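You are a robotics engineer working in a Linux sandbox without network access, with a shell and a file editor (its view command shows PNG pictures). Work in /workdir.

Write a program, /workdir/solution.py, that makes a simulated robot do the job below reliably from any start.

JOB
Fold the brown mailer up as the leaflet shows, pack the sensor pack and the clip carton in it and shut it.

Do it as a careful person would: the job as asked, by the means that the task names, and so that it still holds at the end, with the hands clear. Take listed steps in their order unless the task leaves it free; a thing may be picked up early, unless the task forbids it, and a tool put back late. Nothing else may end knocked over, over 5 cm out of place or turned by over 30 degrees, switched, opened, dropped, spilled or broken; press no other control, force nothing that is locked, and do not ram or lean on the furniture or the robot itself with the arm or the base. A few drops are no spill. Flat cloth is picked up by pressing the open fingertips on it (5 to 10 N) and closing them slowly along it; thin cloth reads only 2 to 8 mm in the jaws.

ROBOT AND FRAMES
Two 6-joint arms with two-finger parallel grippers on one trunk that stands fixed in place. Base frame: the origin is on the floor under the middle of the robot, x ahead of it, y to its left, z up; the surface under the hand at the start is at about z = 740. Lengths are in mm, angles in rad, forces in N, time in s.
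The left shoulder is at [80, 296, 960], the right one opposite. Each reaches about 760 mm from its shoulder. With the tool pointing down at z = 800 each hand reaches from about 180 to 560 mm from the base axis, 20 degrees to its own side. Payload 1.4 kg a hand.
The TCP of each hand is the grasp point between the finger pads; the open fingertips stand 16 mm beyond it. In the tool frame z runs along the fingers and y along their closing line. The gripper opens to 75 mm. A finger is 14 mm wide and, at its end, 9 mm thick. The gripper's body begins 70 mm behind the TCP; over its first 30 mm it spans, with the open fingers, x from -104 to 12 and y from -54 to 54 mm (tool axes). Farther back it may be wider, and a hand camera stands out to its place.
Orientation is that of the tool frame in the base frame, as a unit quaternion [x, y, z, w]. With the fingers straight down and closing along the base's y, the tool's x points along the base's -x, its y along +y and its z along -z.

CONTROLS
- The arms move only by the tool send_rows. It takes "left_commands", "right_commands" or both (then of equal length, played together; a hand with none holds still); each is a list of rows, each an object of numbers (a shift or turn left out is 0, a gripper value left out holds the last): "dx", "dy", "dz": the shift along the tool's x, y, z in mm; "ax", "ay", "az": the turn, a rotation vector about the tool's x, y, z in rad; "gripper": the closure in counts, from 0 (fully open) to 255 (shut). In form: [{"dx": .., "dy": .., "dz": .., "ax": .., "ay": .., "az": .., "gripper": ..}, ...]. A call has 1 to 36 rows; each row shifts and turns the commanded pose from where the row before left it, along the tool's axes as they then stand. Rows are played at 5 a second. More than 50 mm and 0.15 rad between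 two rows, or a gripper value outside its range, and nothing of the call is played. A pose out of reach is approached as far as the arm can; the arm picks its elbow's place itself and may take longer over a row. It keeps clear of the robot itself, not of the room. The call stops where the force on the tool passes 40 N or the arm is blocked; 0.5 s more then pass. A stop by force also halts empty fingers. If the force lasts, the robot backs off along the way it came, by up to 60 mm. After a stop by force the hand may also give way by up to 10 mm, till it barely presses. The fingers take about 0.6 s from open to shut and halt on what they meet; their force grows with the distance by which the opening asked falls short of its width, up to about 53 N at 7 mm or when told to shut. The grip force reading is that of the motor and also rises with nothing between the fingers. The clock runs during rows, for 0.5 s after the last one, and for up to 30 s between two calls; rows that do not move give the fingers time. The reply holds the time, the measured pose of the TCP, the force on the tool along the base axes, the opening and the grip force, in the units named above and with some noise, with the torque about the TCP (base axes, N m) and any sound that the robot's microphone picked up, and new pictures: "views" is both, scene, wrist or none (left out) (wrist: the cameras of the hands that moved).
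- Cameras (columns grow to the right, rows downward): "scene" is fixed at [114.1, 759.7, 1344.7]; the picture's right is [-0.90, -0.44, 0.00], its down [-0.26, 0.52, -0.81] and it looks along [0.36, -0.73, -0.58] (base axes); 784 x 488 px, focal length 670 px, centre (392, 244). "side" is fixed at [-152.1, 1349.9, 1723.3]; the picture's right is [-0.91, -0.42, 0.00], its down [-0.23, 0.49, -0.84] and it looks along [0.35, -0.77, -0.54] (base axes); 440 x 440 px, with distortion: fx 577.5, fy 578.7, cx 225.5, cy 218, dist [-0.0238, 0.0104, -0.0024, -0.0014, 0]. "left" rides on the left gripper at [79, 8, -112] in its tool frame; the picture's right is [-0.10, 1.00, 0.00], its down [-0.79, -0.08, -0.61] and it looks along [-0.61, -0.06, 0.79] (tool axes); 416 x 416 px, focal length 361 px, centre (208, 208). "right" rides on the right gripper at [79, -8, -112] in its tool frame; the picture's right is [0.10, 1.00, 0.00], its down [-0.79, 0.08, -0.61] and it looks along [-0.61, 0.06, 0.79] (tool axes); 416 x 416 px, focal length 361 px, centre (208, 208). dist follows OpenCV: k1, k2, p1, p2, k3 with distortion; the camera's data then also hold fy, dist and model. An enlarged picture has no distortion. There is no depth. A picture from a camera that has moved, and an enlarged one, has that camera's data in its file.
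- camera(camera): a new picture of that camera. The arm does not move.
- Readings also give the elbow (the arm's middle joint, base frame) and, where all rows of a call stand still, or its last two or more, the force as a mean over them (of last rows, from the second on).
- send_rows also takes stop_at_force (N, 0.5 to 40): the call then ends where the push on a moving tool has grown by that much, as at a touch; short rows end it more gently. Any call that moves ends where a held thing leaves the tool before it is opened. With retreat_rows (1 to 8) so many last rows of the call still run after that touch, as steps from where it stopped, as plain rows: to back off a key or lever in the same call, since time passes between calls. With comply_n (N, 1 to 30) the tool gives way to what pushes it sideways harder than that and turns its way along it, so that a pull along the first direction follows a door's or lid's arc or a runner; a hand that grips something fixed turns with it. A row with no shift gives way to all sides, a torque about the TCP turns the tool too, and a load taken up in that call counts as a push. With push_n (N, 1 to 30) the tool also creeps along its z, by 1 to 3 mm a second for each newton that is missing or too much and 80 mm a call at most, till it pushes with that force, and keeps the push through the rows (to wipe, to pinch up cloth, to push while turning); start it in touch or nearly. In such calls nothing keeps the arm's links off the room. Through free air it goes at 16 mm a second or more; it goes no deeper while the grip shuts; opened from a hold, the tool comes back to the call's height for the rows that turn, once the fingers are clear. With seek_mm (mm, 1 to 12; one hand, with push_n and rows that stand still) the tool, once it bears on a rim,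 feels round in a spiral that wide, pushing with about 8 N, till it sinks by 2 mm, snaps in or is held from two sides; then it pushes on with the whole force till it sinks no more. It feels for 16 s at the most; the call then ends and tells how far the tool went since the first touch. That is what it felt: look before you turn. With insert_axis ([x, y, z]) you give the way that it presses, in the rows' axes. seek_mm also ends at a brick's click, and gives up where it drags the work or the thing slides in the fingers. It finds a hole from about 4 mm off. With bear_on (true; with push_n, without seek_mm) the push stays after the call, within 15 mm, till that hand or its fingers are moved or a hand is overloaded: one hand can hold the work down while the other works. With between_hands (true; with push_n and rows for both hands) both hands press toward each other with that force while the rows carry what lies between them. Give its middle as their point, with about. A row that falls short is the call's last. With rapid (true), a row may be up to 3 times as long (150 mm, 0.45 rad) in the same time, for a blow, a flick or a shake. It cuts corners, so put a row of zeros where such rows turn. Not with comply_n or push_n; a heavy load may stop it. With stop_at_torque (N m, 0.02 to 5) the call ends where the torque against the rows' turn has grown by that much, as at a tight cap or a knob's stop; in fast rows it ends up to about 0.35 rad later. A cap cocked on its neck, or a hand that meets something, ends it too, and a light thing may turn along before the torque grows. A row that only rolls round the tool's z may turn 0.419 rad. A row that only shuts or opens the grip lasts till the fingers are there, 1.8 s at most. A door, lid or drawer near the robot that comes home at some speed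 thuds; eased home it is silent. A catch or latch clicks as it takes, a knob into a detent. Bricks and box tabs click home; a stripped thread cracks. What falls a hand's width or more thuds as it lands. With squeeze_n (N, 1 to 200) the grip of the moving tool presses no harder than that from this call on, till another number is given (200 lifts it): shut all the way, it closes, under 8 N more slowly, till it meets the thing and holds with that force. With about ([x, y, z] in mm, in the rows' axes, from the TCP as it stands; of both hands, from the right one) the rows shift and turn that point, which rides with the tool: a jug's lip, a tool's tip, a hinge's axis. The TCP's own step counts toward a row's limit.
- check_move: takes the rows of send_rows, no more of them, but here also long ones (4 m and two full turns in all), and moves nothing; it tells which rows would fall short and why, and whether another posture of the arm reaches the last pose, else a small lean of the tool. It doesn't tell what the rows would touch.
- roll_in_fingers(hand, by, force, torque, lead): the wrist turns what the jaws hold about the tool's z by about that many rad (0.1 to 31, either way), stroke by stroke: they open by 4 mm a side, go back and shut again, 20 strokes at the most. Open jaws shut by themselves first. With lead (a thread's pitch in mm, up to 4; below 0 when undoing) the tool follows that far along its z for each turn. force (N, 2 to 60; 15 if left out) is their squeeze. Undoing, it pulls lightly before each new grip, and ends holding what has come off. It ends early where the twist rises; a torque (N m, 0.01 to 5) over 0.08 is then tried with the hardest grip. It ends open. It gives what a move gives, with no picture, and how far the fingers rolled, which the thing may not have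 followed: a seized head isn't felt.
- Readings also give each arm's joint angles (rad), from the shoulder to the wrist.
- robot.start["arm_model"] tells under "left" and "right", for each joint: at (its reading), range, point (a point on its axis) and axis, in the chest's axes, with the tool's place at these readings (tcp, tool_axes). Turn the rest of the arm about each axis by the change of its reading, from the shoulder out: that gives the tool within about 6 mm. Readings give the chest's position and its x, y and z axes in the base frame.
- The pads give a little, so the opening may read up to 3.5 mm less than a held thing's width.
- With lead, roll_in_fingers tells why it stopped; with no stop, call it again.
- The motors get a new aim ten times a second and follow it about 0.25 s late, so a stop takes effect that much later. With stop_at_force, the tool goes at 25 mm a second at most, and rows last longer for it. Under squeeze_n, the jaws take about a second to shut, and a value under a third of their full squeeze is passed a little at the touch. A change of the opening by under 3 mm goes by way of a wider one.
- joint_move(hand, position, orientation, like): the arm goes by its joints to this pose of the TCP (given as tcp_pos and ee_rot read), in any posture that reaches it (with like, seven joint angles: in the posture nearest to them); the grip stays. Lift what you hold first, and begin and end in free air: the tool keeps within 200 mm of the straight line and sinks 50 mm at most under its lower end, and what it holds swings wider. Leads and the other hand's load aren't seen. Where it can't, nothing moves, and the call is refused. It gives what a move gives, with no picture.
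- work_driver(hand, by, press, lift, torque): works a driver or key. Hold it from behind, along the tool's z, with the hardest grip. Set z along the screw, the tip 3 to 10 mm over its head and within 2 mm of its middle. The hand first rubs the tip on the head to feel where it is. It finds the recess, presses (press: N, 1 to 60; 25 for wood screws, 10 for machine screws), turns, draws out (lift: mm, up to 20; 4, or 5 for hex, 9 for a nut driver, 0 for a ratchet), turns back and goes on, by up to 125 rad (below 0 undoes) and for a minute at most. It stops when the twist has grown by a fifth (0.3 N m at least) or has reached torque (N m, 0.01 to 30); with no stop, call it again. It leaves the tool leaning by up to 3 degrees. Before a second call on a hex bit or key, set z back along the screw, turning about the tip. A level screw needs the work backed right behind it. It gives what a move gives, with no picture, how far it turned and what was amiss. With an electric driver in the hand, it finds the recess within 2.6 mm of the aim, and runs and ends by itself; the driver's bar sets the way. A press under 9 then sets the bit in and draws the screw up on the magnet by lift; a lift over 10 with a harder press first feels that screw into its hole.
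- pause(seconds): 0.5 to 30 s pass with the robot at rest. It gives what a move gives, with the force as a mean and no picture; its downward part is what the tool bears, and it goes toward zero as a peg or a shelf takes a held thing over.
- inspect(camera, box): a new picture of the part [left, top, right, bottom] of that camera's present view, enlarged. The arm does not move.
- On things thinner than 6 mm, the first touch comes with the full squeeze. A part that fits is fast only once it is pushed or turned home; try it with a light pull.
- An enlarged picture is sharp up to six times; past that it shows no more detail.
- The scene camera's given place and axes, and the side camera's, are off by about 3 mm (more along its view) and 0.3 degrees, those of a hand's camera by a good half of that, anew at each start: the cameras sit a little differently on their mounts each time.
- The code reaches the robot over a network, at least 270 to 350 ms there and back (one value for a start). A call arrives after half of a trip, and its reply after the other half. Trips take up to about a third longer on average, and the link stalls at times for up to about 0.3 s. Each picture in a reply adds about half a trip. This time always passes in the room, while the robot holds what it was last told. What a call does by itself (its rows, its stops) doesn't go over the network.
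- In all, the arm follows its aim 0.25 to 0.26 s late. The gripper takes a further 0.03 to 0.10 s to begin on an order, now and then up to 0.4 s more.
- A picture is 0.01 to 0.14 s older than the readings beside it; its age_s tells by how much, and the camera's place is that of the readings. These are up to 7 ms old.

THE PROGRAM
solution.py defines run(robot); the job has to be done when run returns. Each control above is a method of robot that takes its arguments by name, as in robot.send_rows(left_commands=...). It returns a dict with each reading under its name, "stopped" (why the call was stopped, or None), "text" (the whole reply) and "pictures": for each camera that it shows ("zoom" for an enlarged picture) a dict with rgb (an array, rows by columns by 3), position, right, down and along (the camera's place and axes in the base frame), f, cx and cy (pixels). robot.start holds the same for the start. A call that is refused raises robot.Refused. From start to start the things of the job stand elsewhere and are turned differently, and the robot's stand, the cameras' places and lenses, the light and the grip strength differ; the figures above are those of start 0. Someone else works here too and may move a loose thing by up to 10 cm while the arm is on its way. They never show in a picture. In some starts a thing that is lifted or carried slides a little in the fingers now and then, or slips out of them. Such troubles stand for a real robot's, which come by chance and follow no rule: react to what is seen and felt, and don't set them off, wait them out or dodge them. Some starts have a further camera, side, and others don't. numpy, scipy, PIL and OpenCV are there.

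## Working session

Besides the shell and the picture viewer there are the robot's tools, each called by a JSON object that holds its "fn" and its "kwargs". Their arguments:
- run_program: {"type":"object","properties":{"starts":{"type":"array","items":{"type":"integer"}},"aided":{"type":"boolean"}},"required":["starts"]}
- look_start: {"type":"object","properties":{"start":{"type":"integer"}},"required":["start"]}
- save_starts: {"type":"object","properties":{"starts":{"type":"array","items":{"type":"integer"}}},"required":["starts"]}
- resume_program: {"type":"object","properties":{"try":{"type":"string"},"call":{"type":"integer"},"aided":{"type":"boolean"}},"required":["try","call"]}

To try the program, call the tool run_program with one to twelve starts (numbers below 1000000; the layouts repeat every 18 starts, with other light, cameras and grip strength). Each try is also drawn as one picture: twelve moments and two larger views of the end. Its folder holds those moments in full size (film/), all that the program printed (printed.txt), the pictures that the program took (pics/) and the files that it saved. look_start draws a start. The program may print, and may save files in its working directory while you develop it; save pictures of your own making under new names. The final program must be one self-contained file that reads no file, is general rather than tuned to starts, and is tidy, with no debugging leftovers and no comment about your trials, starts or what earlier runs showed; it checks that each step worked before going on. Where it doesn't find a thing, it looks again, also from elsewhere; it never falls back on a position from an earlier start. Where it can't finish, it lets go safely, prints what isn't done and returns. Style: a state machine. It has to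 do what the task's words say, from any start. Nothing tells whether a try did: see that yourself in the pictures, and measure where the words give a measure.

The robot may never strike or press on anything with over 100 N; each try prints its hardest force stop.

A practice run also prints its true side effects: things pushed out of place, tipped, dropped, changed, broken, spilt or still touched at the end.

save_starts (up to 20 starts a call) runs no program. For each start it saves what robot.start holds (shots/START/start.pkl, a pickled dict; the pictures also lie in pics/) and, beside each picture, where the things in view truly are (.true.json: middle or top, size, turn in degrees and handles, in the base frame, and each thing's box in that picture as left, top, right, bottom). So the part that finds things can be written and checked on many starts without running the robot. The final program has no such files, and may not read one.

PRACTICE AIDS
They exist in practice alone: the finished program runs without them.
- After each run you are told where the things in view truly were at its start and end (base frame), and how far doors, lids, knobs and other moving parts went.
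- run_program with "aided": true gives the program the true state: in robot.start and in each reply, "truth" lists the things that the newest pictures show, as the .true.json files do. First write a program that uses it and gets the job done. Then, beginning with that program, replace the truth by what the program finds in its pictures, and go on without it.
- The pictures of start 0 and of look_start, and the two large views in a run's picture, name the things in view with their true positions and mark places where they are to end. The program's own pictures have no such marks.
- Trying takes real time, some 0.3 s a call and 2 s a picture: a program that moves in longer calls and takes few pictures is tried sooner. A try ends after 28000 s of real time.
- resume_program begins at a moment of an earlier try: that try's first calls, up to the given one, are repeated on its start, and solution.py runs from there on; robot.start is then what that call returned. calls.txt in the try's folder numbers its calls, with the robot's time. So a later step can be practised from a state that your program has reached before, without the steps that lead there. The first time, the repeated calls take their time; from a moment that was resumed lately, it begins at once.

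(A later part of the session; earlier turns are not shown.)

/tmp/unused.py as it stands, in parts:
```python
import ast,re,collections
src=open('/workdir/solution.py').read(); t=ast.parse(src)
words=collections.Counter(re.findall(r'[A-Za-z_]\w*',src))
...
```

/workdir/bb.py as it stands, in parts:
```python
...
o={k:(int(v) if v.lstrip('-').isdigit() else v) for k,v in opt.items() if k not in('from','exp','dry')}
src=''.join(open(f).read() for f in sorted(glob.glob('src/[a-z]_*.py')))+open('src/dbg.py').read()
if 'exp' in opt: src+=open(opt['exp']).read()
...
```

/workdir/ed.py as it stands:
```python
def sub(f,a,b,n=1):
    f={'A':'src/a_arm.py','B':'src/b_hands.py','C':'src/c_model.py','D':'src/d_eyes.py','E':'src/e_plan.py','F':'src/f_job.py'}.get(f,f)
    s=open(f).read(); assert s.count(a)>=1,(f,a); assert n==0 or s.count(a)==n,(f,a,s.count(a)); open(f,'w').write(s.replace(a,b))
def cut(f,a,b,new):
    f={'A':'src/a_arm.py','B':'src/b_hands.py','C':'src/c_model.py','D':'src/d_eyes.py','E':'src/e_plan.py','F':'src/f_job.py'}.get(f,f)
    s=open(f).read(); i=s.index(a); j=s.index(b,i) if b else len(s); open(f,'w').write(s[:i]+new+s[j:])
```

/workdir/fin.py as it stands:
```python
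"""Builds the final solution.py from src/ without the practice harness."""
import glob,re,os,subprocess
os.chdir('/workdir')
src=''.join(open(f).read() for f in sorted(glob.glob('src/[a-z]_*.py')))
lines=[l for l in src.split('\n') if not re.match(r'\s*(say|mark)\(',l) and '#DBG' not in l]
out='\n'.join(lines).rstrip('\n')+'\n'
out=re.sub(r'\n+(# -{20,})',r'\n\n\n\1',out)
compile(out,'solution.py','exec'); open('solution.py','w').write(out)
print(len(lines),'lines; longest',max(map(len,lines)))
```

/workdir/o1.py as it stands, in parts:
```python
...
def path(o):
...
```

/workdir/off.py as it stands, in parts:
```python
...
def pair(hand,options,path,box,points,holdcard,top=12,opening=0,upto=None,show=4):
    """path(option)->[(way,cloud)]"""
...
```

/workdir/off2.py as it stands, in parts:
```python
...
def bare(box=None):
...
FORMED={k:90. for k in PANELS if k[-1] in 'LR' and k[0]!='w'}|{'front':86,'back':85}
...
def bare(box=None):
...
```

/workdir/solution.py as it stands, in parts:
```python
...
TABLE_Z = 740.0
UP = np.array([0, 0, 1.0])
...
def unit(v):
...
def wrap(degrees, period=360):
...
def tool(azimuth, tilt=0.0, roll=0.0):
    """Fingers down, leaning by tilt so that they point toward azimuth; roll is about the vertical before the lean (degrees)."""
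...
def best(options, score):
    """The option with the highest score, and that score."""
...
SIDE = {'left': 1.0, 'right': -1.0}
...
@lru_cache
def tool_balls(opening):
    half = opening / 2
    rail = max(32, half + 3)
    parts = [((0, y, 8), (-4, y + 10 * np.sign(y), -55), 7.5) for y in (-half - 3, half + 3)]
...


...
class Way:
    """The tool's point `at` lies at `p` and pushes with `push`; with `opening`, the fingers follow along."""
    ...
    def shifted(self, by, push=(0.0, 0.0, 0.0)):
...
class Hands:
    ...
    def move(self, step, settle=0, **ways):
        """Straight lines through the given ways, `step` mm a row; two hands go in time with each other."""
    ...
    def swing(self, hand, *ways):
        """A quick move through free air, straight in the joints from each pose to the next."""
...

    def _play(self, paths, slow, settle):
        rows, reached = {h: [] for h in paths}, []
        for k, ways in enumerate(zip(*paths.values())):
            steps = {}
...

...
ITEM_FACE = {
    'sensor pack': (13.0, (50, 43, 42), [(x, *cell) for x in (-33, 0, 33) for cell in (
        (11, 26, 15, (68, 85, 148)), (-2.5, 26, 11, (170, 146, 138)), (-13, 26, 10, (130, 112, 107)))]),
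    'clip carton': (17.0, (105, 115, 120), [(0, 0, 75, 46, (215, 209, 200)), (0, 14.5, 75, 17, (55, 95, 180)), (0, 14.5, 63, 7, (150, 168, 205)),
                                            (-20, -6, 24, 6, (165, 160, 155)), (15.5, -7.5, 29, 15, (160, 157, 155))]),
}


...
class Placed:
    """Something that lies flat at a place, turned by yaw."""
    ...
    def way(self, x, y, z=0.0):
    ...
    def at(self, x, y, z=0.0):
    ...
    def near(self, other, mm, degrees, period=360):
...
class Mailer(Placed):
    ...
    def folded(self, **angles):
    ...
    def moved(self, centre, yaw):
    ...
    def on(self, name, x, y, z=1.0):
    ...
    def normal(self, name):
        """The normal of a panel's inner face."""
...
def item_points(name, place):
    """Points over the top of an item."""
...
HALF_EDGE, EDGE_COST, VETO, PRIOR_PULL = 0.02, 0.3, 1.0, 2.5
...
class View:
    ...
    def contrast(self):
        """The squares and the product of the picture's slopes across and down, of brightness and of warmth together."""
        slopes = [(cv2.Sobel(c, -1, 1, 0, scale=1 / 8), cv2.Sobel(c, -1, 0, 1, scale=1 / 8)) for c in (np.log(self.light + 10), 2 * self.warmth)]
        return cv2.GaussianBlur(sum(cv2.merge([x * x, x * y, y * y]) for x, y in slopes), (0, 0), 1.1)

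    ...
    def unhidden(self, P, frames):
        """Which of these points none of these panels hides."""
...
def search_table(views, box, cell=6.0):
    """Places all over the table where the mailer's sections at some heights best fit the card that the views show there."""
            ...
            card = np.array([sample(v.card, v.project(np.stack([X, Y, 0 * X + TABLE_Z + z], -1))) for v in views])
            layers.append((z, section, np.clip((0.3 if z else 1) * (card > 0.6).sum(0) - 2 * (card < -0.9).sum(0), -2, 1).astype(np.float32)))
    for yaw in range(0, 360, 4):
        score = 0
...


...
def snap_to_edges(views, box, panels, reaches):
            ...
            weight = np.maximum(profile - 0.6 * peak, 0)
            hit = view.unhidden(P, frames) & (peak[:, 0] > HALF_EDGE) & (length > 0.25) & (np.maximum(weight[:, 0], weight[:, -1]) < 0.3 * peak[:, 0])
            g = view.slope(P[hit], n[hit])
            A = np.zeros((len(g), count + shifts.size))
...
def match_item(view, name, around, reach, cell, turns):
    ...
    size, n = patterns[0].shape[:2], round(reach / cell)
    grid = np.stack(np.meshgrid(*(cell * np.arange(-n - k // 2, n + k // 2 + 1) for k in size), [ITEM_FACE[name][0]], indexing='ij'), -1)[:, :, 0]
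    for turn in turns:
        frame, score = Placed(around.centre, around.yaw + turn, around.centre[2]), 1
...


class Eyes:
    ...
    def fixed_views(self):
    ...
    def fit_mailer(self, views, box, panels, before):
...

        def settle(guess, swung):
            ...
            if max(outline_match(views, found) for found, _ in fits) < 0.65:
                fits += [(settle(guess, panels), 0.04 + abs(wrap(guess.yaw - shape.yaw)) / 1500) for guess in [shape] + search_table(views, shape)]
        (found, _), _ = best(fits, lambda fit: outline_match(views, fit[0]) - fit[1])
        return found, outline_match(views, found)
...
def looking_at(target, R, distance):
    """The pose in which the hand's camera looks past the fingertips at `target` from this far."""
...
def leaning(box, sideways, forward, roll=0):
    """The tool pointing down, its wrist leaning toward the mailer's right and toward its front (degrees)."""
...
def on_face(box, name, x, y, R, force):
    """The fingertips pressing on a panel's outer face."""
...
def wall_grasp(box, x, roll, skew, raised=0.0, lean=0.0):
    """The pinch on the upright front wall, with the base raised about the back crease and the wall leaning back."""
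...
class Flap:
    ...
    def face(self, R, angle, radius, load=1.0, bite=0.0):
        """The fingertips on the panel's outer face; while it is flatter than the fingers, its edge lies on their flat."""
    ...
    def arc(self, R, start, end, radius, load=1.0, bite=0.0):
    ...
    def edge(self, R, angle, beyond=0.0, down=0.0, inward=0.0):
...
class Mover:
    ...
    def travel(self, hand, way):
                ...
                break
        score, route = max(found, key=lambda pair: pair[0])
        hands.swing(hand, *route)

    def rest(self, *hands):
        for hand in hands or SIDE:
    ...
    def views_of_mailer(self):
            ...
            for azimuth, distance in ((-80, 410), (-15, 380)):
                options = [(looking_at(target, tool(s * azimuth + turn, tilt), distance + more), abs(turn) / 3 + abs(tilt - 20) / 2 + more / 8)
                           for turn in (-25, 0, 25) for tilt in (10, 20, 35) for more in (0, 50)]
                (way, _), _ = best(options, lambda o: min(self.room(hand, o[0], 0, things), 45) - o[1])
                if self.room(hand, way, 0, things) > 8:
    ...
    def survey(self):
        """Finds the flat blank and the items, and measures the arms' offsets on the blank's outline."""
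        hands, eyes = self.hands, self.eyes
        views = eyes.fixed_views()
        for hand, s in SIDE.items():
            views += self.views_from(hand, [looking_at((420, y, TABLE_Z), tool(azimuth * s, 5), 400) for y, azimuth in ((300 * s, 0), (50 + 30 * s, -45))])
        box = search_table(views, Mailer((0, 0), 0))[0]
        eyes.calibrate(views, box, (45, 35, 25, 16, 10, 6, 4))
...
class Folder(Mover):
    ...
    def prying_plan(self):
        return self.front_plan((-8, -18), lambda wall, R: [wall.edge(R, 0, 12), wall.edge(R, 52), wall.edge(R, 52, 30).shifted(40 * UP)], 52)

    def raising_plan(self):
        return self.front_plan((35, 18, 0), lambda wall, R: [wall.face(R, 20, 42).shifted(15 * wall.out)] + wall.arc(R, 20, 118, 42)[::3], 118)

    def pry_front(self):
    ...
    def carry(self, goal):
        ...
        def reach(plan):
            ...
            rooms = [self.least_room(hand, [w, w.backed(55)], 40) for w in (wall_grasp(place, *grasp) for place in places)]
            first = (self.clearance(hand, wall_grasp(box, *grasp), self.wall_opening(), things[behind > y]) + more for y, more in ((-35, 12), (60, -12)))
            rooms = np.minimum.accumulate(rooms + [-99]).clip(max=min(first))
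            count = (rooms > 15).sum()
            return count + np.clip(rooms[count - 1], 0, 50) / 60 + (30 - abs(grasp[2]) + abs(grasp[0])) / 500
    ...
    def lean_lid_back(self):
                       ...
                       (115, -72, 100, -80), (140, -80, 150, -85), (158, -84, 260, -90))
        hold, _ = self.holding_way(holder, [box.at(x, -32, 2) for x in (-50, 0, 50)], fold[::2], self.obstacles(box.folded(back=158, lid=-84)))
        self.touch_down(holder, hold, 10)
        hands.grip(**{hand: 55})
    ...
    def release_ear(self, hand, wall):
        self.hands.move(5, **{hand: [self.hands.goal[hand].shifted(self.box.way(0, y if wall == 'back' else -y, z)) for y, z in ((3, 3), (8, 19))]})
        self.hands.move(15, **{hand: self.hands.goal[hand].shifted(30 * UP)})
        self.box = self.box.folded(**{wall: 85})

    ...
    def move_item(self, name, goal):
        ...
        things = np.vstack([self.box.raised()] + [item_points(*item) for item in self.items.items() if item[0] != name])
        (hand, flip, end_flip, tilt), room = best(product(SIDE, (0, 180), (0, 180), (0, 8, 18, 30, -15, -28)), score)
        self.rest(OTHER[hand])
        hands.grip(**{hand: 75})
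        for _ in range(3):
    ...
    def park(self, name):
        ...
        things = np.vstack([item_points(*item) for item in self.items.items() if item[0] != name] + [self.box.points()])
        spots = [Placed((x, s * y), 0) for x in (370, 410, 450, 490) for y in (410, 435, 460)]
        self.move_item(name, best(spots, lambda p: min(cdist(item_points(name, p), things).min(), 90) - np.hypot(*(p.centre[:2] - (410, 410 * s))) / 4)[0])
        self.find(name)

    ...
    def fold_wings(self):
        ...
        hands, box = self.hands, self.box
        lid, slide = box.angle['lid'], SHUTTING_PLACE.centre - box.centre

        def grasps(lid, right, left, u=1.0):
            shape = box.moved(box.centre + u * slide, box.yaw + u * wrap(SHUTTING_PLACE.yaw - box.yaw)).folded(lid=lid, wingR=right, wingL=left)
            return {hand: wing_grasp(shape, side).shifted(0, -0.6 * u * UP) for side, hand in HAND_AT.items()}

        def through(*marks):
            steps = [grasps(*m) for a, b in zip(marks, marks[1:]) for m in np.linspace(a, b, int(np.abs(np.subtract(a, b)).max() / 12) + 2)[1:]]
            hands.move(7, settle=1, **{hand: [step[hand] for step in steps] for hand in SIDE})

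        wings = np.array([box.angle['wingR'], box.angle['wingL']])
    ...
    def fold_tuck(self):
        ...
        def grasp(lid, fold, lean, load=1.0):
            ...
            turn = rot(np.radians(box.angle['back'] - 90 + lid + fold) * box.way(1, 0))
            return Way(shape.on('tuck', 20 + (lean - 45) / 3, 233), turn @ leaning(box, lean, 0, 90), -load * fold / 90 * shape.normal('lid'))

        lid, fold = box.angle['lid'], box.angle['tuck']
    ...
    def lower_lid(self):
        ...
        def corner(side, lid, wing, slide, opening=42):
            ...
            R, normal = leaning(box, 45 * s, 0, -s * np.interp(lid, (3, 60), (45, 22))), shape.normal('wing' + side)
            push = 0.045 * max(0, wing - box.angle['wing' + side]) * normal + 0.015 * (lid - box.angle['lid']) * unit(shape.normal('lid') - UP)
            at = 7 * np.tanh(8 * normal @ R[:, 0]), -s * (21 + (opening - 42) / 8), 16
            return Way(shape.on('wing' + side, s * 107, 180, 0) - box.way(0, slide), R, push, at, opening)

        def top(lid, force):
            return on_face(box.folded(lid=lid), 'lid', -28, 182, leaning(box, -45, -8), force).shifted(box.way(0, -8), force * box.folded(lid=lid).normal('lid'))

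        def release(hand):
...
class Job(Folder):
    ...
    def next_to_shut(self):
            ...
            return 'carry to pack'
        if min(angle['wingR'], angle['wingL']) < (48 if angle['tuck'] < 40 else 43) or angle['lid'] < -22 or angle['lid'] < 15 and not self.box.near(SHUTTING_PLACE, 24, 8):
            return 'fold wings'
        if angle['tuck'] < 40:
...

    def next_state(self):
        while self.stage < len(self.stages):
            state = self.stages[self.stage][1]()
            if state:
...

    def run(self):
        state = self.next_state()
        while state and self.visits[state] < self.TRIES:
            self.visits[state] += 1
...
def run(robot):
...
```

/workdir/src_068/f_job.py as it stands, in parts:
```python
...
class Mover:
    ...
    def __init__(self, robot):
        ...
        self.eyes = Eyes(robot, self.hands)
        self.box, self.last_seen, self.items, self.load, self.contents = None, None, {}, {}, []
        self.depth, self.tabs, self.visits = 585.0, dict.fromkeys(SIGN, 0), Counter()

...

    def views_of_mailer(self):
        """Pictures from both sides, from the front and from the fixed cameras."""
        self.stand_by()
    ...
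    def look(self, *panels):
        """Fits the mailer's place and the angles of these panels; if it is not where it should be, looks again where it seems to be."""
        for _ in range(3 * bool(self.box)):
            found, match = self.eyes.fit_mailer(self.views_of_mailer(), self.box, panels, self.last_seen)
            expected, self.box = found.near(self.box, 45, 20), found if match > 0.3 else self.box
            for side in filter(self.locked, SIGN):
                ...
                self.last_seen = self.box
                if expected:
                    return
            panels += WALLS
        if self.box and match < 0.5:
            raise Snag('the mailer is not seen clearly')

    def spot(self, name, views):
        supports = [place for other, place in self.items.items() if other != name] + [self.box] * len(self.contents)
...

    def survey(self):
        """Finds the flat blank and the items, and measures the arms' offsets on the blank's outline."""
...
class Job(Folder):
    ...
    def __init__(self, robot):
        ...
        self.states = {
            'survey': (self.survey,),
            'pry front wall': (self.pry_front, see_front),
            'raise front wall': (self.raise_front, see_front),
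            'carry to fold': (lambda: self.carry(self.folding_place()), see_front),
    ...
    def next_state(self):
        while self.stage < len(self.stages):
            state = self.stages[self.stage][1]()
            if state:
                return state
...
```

```bash
cd /workdir; export OMP_NUM_THREADS=1 OPENBLAS_NUM_THREADS=1; cat > /tmp/p3.py <<'EOF'
import sys; sys.path.insert(0,'/workdir')
from ed import *
sub('C', """    'clip carton': (17.0, (105, 115, 120), [(0, 0, 75, 46, (215, 209, 200)), (0, 14.5, 75, 17, (55, 95, 180)), (0, 14.5, 63, 7, (150, 168, 205)),
                                            (-20, -6, 24, 6, (165, 160, 155)), (15.5, -7.5, 29, 15, (160, 157, 155))]),
""", """    'clip carton': (17.0, (105, 115, 120), [
        (0, 0, 75, 46, (215, 209, 200)), (0, 14.5, 75, 17, (55, 95, 180)), (0, 14.5, 63, 7, (150, 168, 205)),
        (-20, -6, 24, 6, (165, 160, 155)), (15.5, -7.5, 29, 15, (160, 157, 155))]),
""")
sub('D', """        slopes = [(cv2.Sobel(c, -1, 1, 0, scale=1 / 8), cv2.Sobel(c, -1, 0, 1, scale=1 / 8)) for c in (np.log(self.light + 10), 2 * self.warmth)]
""", """        channels = np.log(self.light + 10), 2 * self.warmth
        slopes = [(cv2.Sobel(c, -1, 1, 0, scale=1 / 8), cv2.Sobel(c, -1, 0, 1, scale=1 / 8)) for c in channels]
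""")
sub('D', """            layers.append((z, section, np.clip((0.3 if z else 1) * (card > 0.6).sum(0) - 2 * (card < -0.9).sum(0), -2, 1).astype(np.float32)))
""", """            votes = (0.3 if z else 1) * (card > 0.6).sum(0) - 2 * (card < -0.9).sum(0)
            layers.append((z, section, np.clip(votes, -2, 1).astype(np.float32)))
""")
sub('D', """            hit = view.unhidden(P, frames) & (peak[:, 0] > HALF_EDGE) & (length > 0.25) & (np.maximum(weight[:, 0], weight[:, -1]) < 0.3 * peak[:, 0])
""", """            within = np.maximum(weight[:, 0], weight[:, -1]) < 0.3 * peak[:, 0]
            hit = view.unhidden(P, frames) & (peak[:, 0] > HALF_EDGE) & (length > 0.25) & within
""")
sub('D', """    grid = np.stack(np.meshgrid(*(cell * np.arange(-n - k // 2, n + k // 2 + 1) for k in size), [ITEM_FACE[name][0]], indexing='ij'), -1)[:, :, 0]
""", """    ticks = [cell * np.arange(-n - k // 2, n + k // 2 + 1) for k in size]
    grid = np.stack(np.meshgrid(*ticks, [ITEM_FACE[name][0]], indexing='ij'), -1)[:, :, 0]
""")
sub('D', """                fits += [(settle(guess, panels), 0.04 + abs(wrap(guess.yaw - shape.yaw)) / 1500) for guess in [shape] + search_table(views, shape)]
""", """                guesses = [shape] + search_table(views, shape)
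                fits += [(settle(guess, panels), 0.04 + abs(wrap(guess.yaw - shape.yaw)) / 1500) for guess in guesses]
""")
sub('F', """                options = [(looking_at(target, tool(s * azimuth + turn, tilt), distance + more), abs(turn) / 3 + abs(tilt - 20) / 2 + more / 8)
                           for turn""", """                options = [(looking_at(target, tool(s * azimuth + turn, tilt), distance + more),
                            abs(turn) / 3 + abs(tilt - 20) / 2 + more / 8)
                           for turn""")
sub('F', """            views += self.views_from(hand, [looking_at((420, y, TABLE_Z), tool(azimuth * s, 5), 400) for y, azimuth in ((300 * s, 0), (50 + 30 * s, -45))])
""", """            looks = (300 * s, 0), (50 + 30 * s, -45)
            views += self.views_from(hand, [looking_at((420, y, TABLE_Z), tool(azimuth * s, 5), 400) for y, azimuth in looks])
""")
sub('F', """        hands, eyes = self.hands, self.eyes
        views = eyes.fixed_views()
""", """        eyes = self.eyes
        views = eyes.fixed_views()
""")
sub('F', """        return self.front_plan((-8, -18), lambda wall, R: [wall.edge(R, 0, 12), wall.edge(R, 52), wall.edge(R, 52, 30).shifted(40 * UP)], 52)
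""", """        def path(wall, R):
            return [wall.edge(R, 0, 12), wall.edge(R, 52), wall.edge(R, 52, 30).shifted(40 * UP)]

        return self.front_plan((-8, -18), path, 52)
""")
sub('F', """        return self.front_plan((35, 18, 0), lambda wall, R: [wall.face(R, 20, 42).shifted(15 * wall.out)] + wall.arc(R, 20, 118, 42)[::3], 118)
""", """        def path(wall, R):
            return [wall.face(R, 20, 42).shifted(15 * wall.out)] + wall.arc(R, 20, 118, 42)[::3]

        return self.front_plan((35, 18, 0), path, 118)
""")
sub('F', """            first = (self.clearance(hand, wall_grasp(box, *grasp), self.wall_opening(), things[behind > y]) + more for y, more in ((-35, 12), (60, -12)))
""", """            first = (self.clearance(hand, wall_grasp(box, *grasp), self.wall_opening(), things[behind > y]) + more
                     for y, more in ((-35, 12), (60, -12)))
""")
sub('F', """        hold, _ = self.holding_way(holder, [box.at(x, -32, 2) for x in (-50, 0, 50)], fold[::2], self.obstacles(box.folded(back=158, lid=-84)))
""", """        points = [box.at(x, -32, 2) for x in (-50, 0, 50)]
        hold, _ = self.holding_way(holder, points, fold[::2], self.obstacles(box.folded(back=158, lid=-84)))
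""")
sub('F', """        self.hands.move(5, **{hand: [self.hands.goal[hand].shifted(self.box.way(0, y if wall == 'back' else -y, z)) for y, z in ((3, 3), (8, 19))]})
        self.hands.move(15, **{hand: self.hands.goal[hand].shifted(30 * UP)})
""", """        hands, d = self.hands, 1 if wall == 'back' else -1
        hands.move(5, **{hand: [hands.goal[hand].shifted(self.box.way(0, d * y, z)) for y, z in ((3, 3), (8, 19))]})
        hands.move(15, **{hand: hands.goal[hand].shifted(30 * UP)})
""")
sub('F', """        spots = [Placed((x, s * y), 0) for x in (370, 410, 450, 490) for y in (410, 435, 460)]
        self.move_item(name, best(spots, lambda p: min(cdist(item_points(name, p), things).min(), 90) - np.hypot(*(p.centre[:2] - (410, 410 * s))) / 4)[0])
""", """
        def score(spot):
            return min(cdist(item_points(name, spot), things).min(), 90) - np.hypot(*(spot.centre[:2] - (410, 410 * s))) / 4

        self.move_item(name, best((Placed((x, s * y), 0) for x in (370, 410, 450, 490) for y in (410, 435, 460)), score)[0])
""")
sub('F', """            shape = box.moved(box.centre + u * slide, box.yaw + u * wrap(SHUTTING_PLACE.yaw - box.yaw)).folded(lid=lid, wingR=right, wingL=left)
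""", """            shape = box.moved(box.centre + u * slide, box.yaw + u * turn).folded(lid=lid, wingR=right, wingL=left)
""")
sub('F', """        lid, slide = box.angle['lid'], SHUTTING_PLACE.centre - box.centre
""", """        lid, slide, turn = box.angle['lid'], SHUTTING_PLACE.centre - box.centre, wrap(SHUTTING_PLACE.yaw - box.yaw)
""")
sub('F', """            steps = [grasps(*m) for a, b in zip(marks, marks[1:]) for m in np.linspace(a, b, int(np.abs(np.subtract(a, b)).max() / 12) + 2)[1:]]
""", """            steps = [grasps(*m) for a, b in zip(marks, marks[1:])
                     for m in np.linspace(a, b, int(np.abs(np.subtract(a, b)).max() / 12) + 2)[1:]]
""")
sub('F', """            return Way(shape.on('tuck', 20 + (lean - 45) / 3, 233), turn @ leaning(box, lean, 0, 90), -load * fold / 90 * shape.normal('lid'))
""", """            push = -load * fold / 90 * shape.normal('lid')
            return Way(shape.on('tuck', 20 + (lean - 45) / 3, 233), turn @ leaning(box, lean, 0, 90), push)
""")
sub('F', """            push = 0.045 * max(0, wing - box.angle['wing' + side]) * normal + 0.015 * (lid - box.angle['lid']) * unit(shape.normal('lid') - UP)
""", """            push = 0.045 * max(0, wing - box.angle['wing' + side]) * normal
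            push += 0.015 * (lid - box.angle['lid']) * unit(shape.normal('lid') - UP)
""")
sub('F', """            return on_face(box.folded(lid=lid), 'lid', -28, 182, leaning(box, -45, -8), force).shifted(box.way(0, -8), force * box.folded(lid=lid).normal('lid'))
""", """            way = on_face(box.folded(lid=lid), 'lid', -28, 182, leaning(box, -45, -8), force)
            return way.shifted(box.way(0, -8), way.push)
""")
sub('F', """        if min(angle['wingR'], angle['wingL']) < (48 if angle['tuck'] < 40 else 43) or angle['lid'] < -22 or angle['lid'] < 15 and not self.box.near(SHUTTING_PLACE, 24, 8):
""", """        wings_out = min(angle['wingR'], angle['wingL']) < (48 if angle['tuck'] < 40 else 43)
        if wings_out or angle['lid'] < -22 or angle['lid'] < 15 and not self.box.near(SHUTTING_PLACE, 24, 8):
""")
sub('F', """        score, route = max(found, key=lambda pair: pair[0])
        say('tight %s %.0f' % (hand, score), when=score < -14)
        hands.swing(hand, *route)
""", """        say('tight %s %.0f' % (hand, max(f[0] for f in found)), when=max(f[0] for f in found) < -14)
        hands.swing(hand, *max(found, key=lambda pair: pair[0])[1])
""")
sub('F', """        (hand, flip, end_flip, tilt), room = best(product(SIDE, (0, 180), (0, 180), (0, 8, 18, 30, -15, -28)), score)
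        say('pick %s %s %.0f' % (hand, tilt, room))
""", """        (hand, flip, end_flip, tilt), _ = best(product(SIDE, (0, 180), (0, 180), (0, 8, 18, 30, -15, -28)), score)
        say('pick %s %s %.0f' % (hand, tilt, _))
""")
sub('A', """def tool_balls(opening):
""", """def tool_balls(opening):
    \"\"\"The gripper and its camera as balls in the tool's frame: centres and radii.\"\"\"
""")
sub('B', """    def _play(self, paths, slow, settle):
""", """    def _play(self, paths, slow, settle):
        \"\"\"Turns the hands' paths into rows and plays them; after a jolt, goes on from where it stopped.\"\"\"
""")
sub('F', """    def next_state(self):
""", """    def next_state(self):
        \"\"\"The first step that the mailer, as last seen, still needs; None once the job is done.\"\"\"
""")
sub('F', """    def run(self):
        state""", """    def run(self):
        \"\"\"Goes from state to state; gives up on a step that has been tried too often.\"\"\"
        state""")
EOF
python3 /tmp/p3.py; python3 bb.py tmax=3600 tries=5 dry=17,3 2>&1 | grep -E "END|Error|margins|Trace" | cut -c1-250; python3 fin.py; python3 /tmp/unused.py; sed -n 1,22p solution.py; tail -50 solution.py
```

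```text
END #761 t=0 cpu=20 real=2868..2888 | 387,68,-149 
margins 
END #761 t=0 cpu=25 real=2888..2913 | 380,-37,-27 
margins 
2067 lines; longest 140
stored never loaded []
lines>150: 0 lines>140: 0
no docstring: ['__init__', 'contact', '__init__', 'next_for_walls', 'next_for_sides', 'next_to_shut']
"""Folds the mailer as its leaflet shows, packs the sensor pack and the clip carton in it, and shuts it.

The job is a state machine (Job.run): each state does one step, looks at the result and names the next state.
Lengths are in mm and forces in N; the mailer's angles are in degrees, the joints' in rad.
"""
import re
from collections import Counter
from dataclasses import dataclass, replace
from functools import cached_property, lru_cache, partial
from itertools import product

import cv2
import numpy as np
from scipy.spatial.distance import cdist
from scipy.spatial.transform import Rotation


# ---------------------------------------------------------------- geometry

TABLE_Z = 740.0
UP = np.array([0, 0, 1.0])
DOWN = np.diag([-1.0, 1.0, -1.0])
    def next_to_pack(self):
        for name in ITEM_SIZE:
            if name not in self.contents:
                return 'carry to pack' if self.astray() else 'pack ' + name

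    def next_to_shut(self):
        angle = self.box.angle
        if angle['lid'] < 15 and not self.box.near(SHUTTING_PLACE, 55, 12):
            return 'carry to pack'
        wings_out = min(angle['wingR'], angle['wingL']) < (48 if angle['tuck'] < 40 else 43)
        if wings_out or angle['lid'] < -22 or angle['lid'] < 15 and not self.box.near(SHUTTING_PLACE, 24, 8):
            return 'fold wings'
        if angle['tuck'] < 40:
            return 'fold tuck'
        if angle['lid'] < 45:
            return 'lower lid'
        if angle['tuck'] < 74:
            return 'tuck in'
        if angle['lid'] + angle['back'] < 175:
            return 'press lid'
        if angle['back'] < 87.5 and self.visits['square box'] < 2:
            return 'square box'

    def next_state(self):
        """The first step that the mailer, as last seen, still needs; None once the job is done."""
            state = self.stages[self.stage][1]()
            if state:
                return state
            self.stage += 1

    def run(self):
        """Goes from state to state; gives up on a step that has been tried too often."""
        state = self.next_state()
        while state and self.visits[state] < self.TRIES:
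            self.visits[state] += 1
            for action in (self.stand_by, *self.states[state]):
                try:
                    action()
                except Snag as snag:
                    print('%s: %s' % (state, snag))
                    self.back_off()
            state = self.next_state()
        self.back_off()
        for undone, _ in self.stages[self.stage:]:
            print('Not done:', undone)


def run(robot):
    Job(robot).run()
```

```bash
cd /workdir; export OMP_NUM_THREADS=1 OPENBLAS_NUM_THREADS=1; cat > /tmp/p4.py <<'EOF'
import sys; sys.path.insert(0,'/workdir')
from ed import *
sub('F', """        self.box, self.last_seen, self.items, self.load, self.contents = None, None, {}, {}, []
""", """        self.box, self.last_seen, self.lost = None, None, False
        self.items, self.load, self.contents = {}, {}, []
""")
sub('F', """    def views_of_mailer(self):
""", """    def views_of_table(self):
        \"\"\"Pictures of the whole table; each time that they are needed again, from other places.\"\"\"
        x, views = (470, 420, 370)[(self.visits['survey'] + self.visits['look again']) % 3], []
        for hand, s in SIDE.items():
            ways = [looking_at((x, y * s, TABLE_Z), tool(azimuth * s, 5), 400) for y, azimuth in ((300, 0), (80, -45))]
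            views += self.views_from(hand, [way for way in ways if self.room(hand, way, 75, self.obstacles()) > 8])
        return views

    def views_of_mailer(self):
""")
cut('F', """        for _ in range(3 * bool(self.box)):
""", """            expected, self.box = found""", """        widely, self.lost = self.lost, True
        for _ in range(3):
            views = (self.views_of_table() if widely else []) + self.views_of_mailer()
            found, match = self.eyes.fit_mailer(views, self.box, panels, self.last_seen)
""")
sub('F', """                if expected:
                    return
            panels += WALLS
        if self.box and match < 0.5:
            raise Snag('the mailer is not seen clearly')
""", """                if expected:
                    break
            panels += WALLS
        if match <= 0.5:
            raise Snag('the mailer is not seen clearly')
        self.lost = False
""")
print(open('src/f_job.py').read().split('def survey')[1][:600])
EOF
python3 /tmp/p4.py
```

```text
(self):
        """Finds the flat blank and the items, and measures the arms' offsets on the blank's outline."""
        eyes = self.eyes
        views = eyes.fixed_views()
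        for hand, s in SIDE.items():
            looks = (300 * s, 0), (50 + 30 * s, -45)
            views += self.views_from(hand, [looking_at((420, y, TABLE_Z), tool(azimuth * s, 5), 400) for y, azimuth in looks])
        box = search_table(views, Mailer((0, 0), 0))[0]
        eyes.calibrate(views, box, (45, 35, 25, 16, 10, 6, 4))
        self.depth = max(self.depth, box.points()[:, 0].max() + 15)
        close = [view f
```

```bash
cd /workdir; export OMP_NUM_THREADS=1 OPENBLAS_NUM_THREADS=1; cat > /tmp/p5.py <<'EOF'
import sys; sys.path.insert(0,'/workdir')
from ed import *
sub('F', """        views = eyes.fixed_views()
        for hand, s in SIDE.items():
            looks = (300 * s, 0), (50 + 30 * s, -45)
            views += self.views_from(hand, [looking_at((420, y, TABLE_Z), tool(azimuth * s, 5), 400) for y, azimuth in looks])
""", """        views = eyes.fixed_views() + self.views_of_table()
""")
sub('F', """            'survey': (self.survey,),
""", """            'survey': (self.survey,),
            'look again': (partial(see_sides, 'wingR', 'wingL'),),
""")
sub('F', """        while self.stage < len(self.stages):
            state = self.stages[self.stage][1]()
""", """        while self.stage < len(self.stages):
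            state = 'look again' if self.lost else self.stages[self.stage][1]()
""")
EOF
python3 /tmp/p5.py; cat off2.py; grep -n "80 \* s\|50 + 30" src/*.py src_068/f_job.py | cut -c1-200
```

```text
import glob,pickle,json,numpy as np
exec(compile(''.join(open(f).read() for f in sorted(glob.glob('/workdir/src/[a-z]_*.py'))),'src','exec'))
np.set_printoptions(precision=1,suppress=True,linewidth=200)
def say(*a,**k): pass
def bare(box=None):
    J=Job.__new__(Job); J.box=box; J.items={}; J.depth=585.; return J
FORMED={k:90. for k in PANELS if k[-1] in 'LR' and k[0]!='w'}|{'front':86,'back':85}

class _H:
    offset={h:np.zeros(12) for h in SIDE}
    margin=Hands.margin
_bare=bare
def bare(box=None):
    J=_bare(box); J.hands=_H(); J.load={}; J.tabs=dict.fromkeys(SIGN,0); return J
src_068/f_job.py:189:            views += self.views_from(hand, [looking_at((420, y, TABLE_Z), tool(azimuth * s, 5), 400) for y, azimuth in ((300 * s, 0), (50 + 30 * s, -45))])
```

```bash
cd /workdir; export OMP_NUM_THREADS=1 OPENBLAS_NUM_THREADS=1; cat > /tmp/t1.py <<'EOF'
import sys; sys.path.insert(0,'/workdir')
from off2 import *
for box in (None, Mailer((396,0),-90).folded(**FORMED).folded(lid=0,tuck=0), Mailer((420,0),-90).folded(**FORMED).folded(lid=-43)):
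    J=bare(box)
    for x in (470,420,370):
        print(x,[round(J.room(h,looking_at((x,y*s,TABLE_Z),tool(az*s,5),400),75,J.obstacles())) for h,s in SIDE.items() for y,az in ((300,0),(80,-45))])
EOF
python3 /tmp/t1.py
```

```text
470 [50, 50, 50, 50]
420 [36, 50, 36, 50]
370 [5, 50, 5, 50]
470 [50, 50, 50, 50]
420 [36, 50, 36, 50]
370 [5, 50, 5, 50]
470 [50, 50, 50, 50]
420 [36, 50, 36, 50]
370 [5, 50, 5, 50]
```

```bash
cd /workdir; export OMP_NUM_THREADS=1 OPENBLAS_NUM_THREADS=1; cat > /tmp/p6.py <<'EOF'
import sys; sys.path.insert(0,'/workdir')
from ed import *
sub('F', "(470, 420, 370)", "(470, 420, 385)")
sub('src/dbg.py', """    laid={}
""", """    laid={}; hit=set()
    def next_state(s):
        k=len(MARKS)
        if OPT.get('lost') and k>3 and (k+int(abs(s.eyes.mounts['scene'][0])*1000))%5==0 and k not in s.hit and s.visits['look again']<6: s.hit.add(k); s.lost=True
        return super().next_state()
""")
EOF
python3 /tmp/p6.py; python3 bb.py tmax=3900 tries=7 lost=1 dry=17 2>&1 | grep -E "END|Error|margins|Trace|LOOK" | cut -c1-250; python3 bb.py tmax=3900 tries=7 lost=1
```

```text
@871 LOOK AGAIN
END #893 t=0 cpu=22 real=3877..3899 | 387,68,-149 
margins 
```

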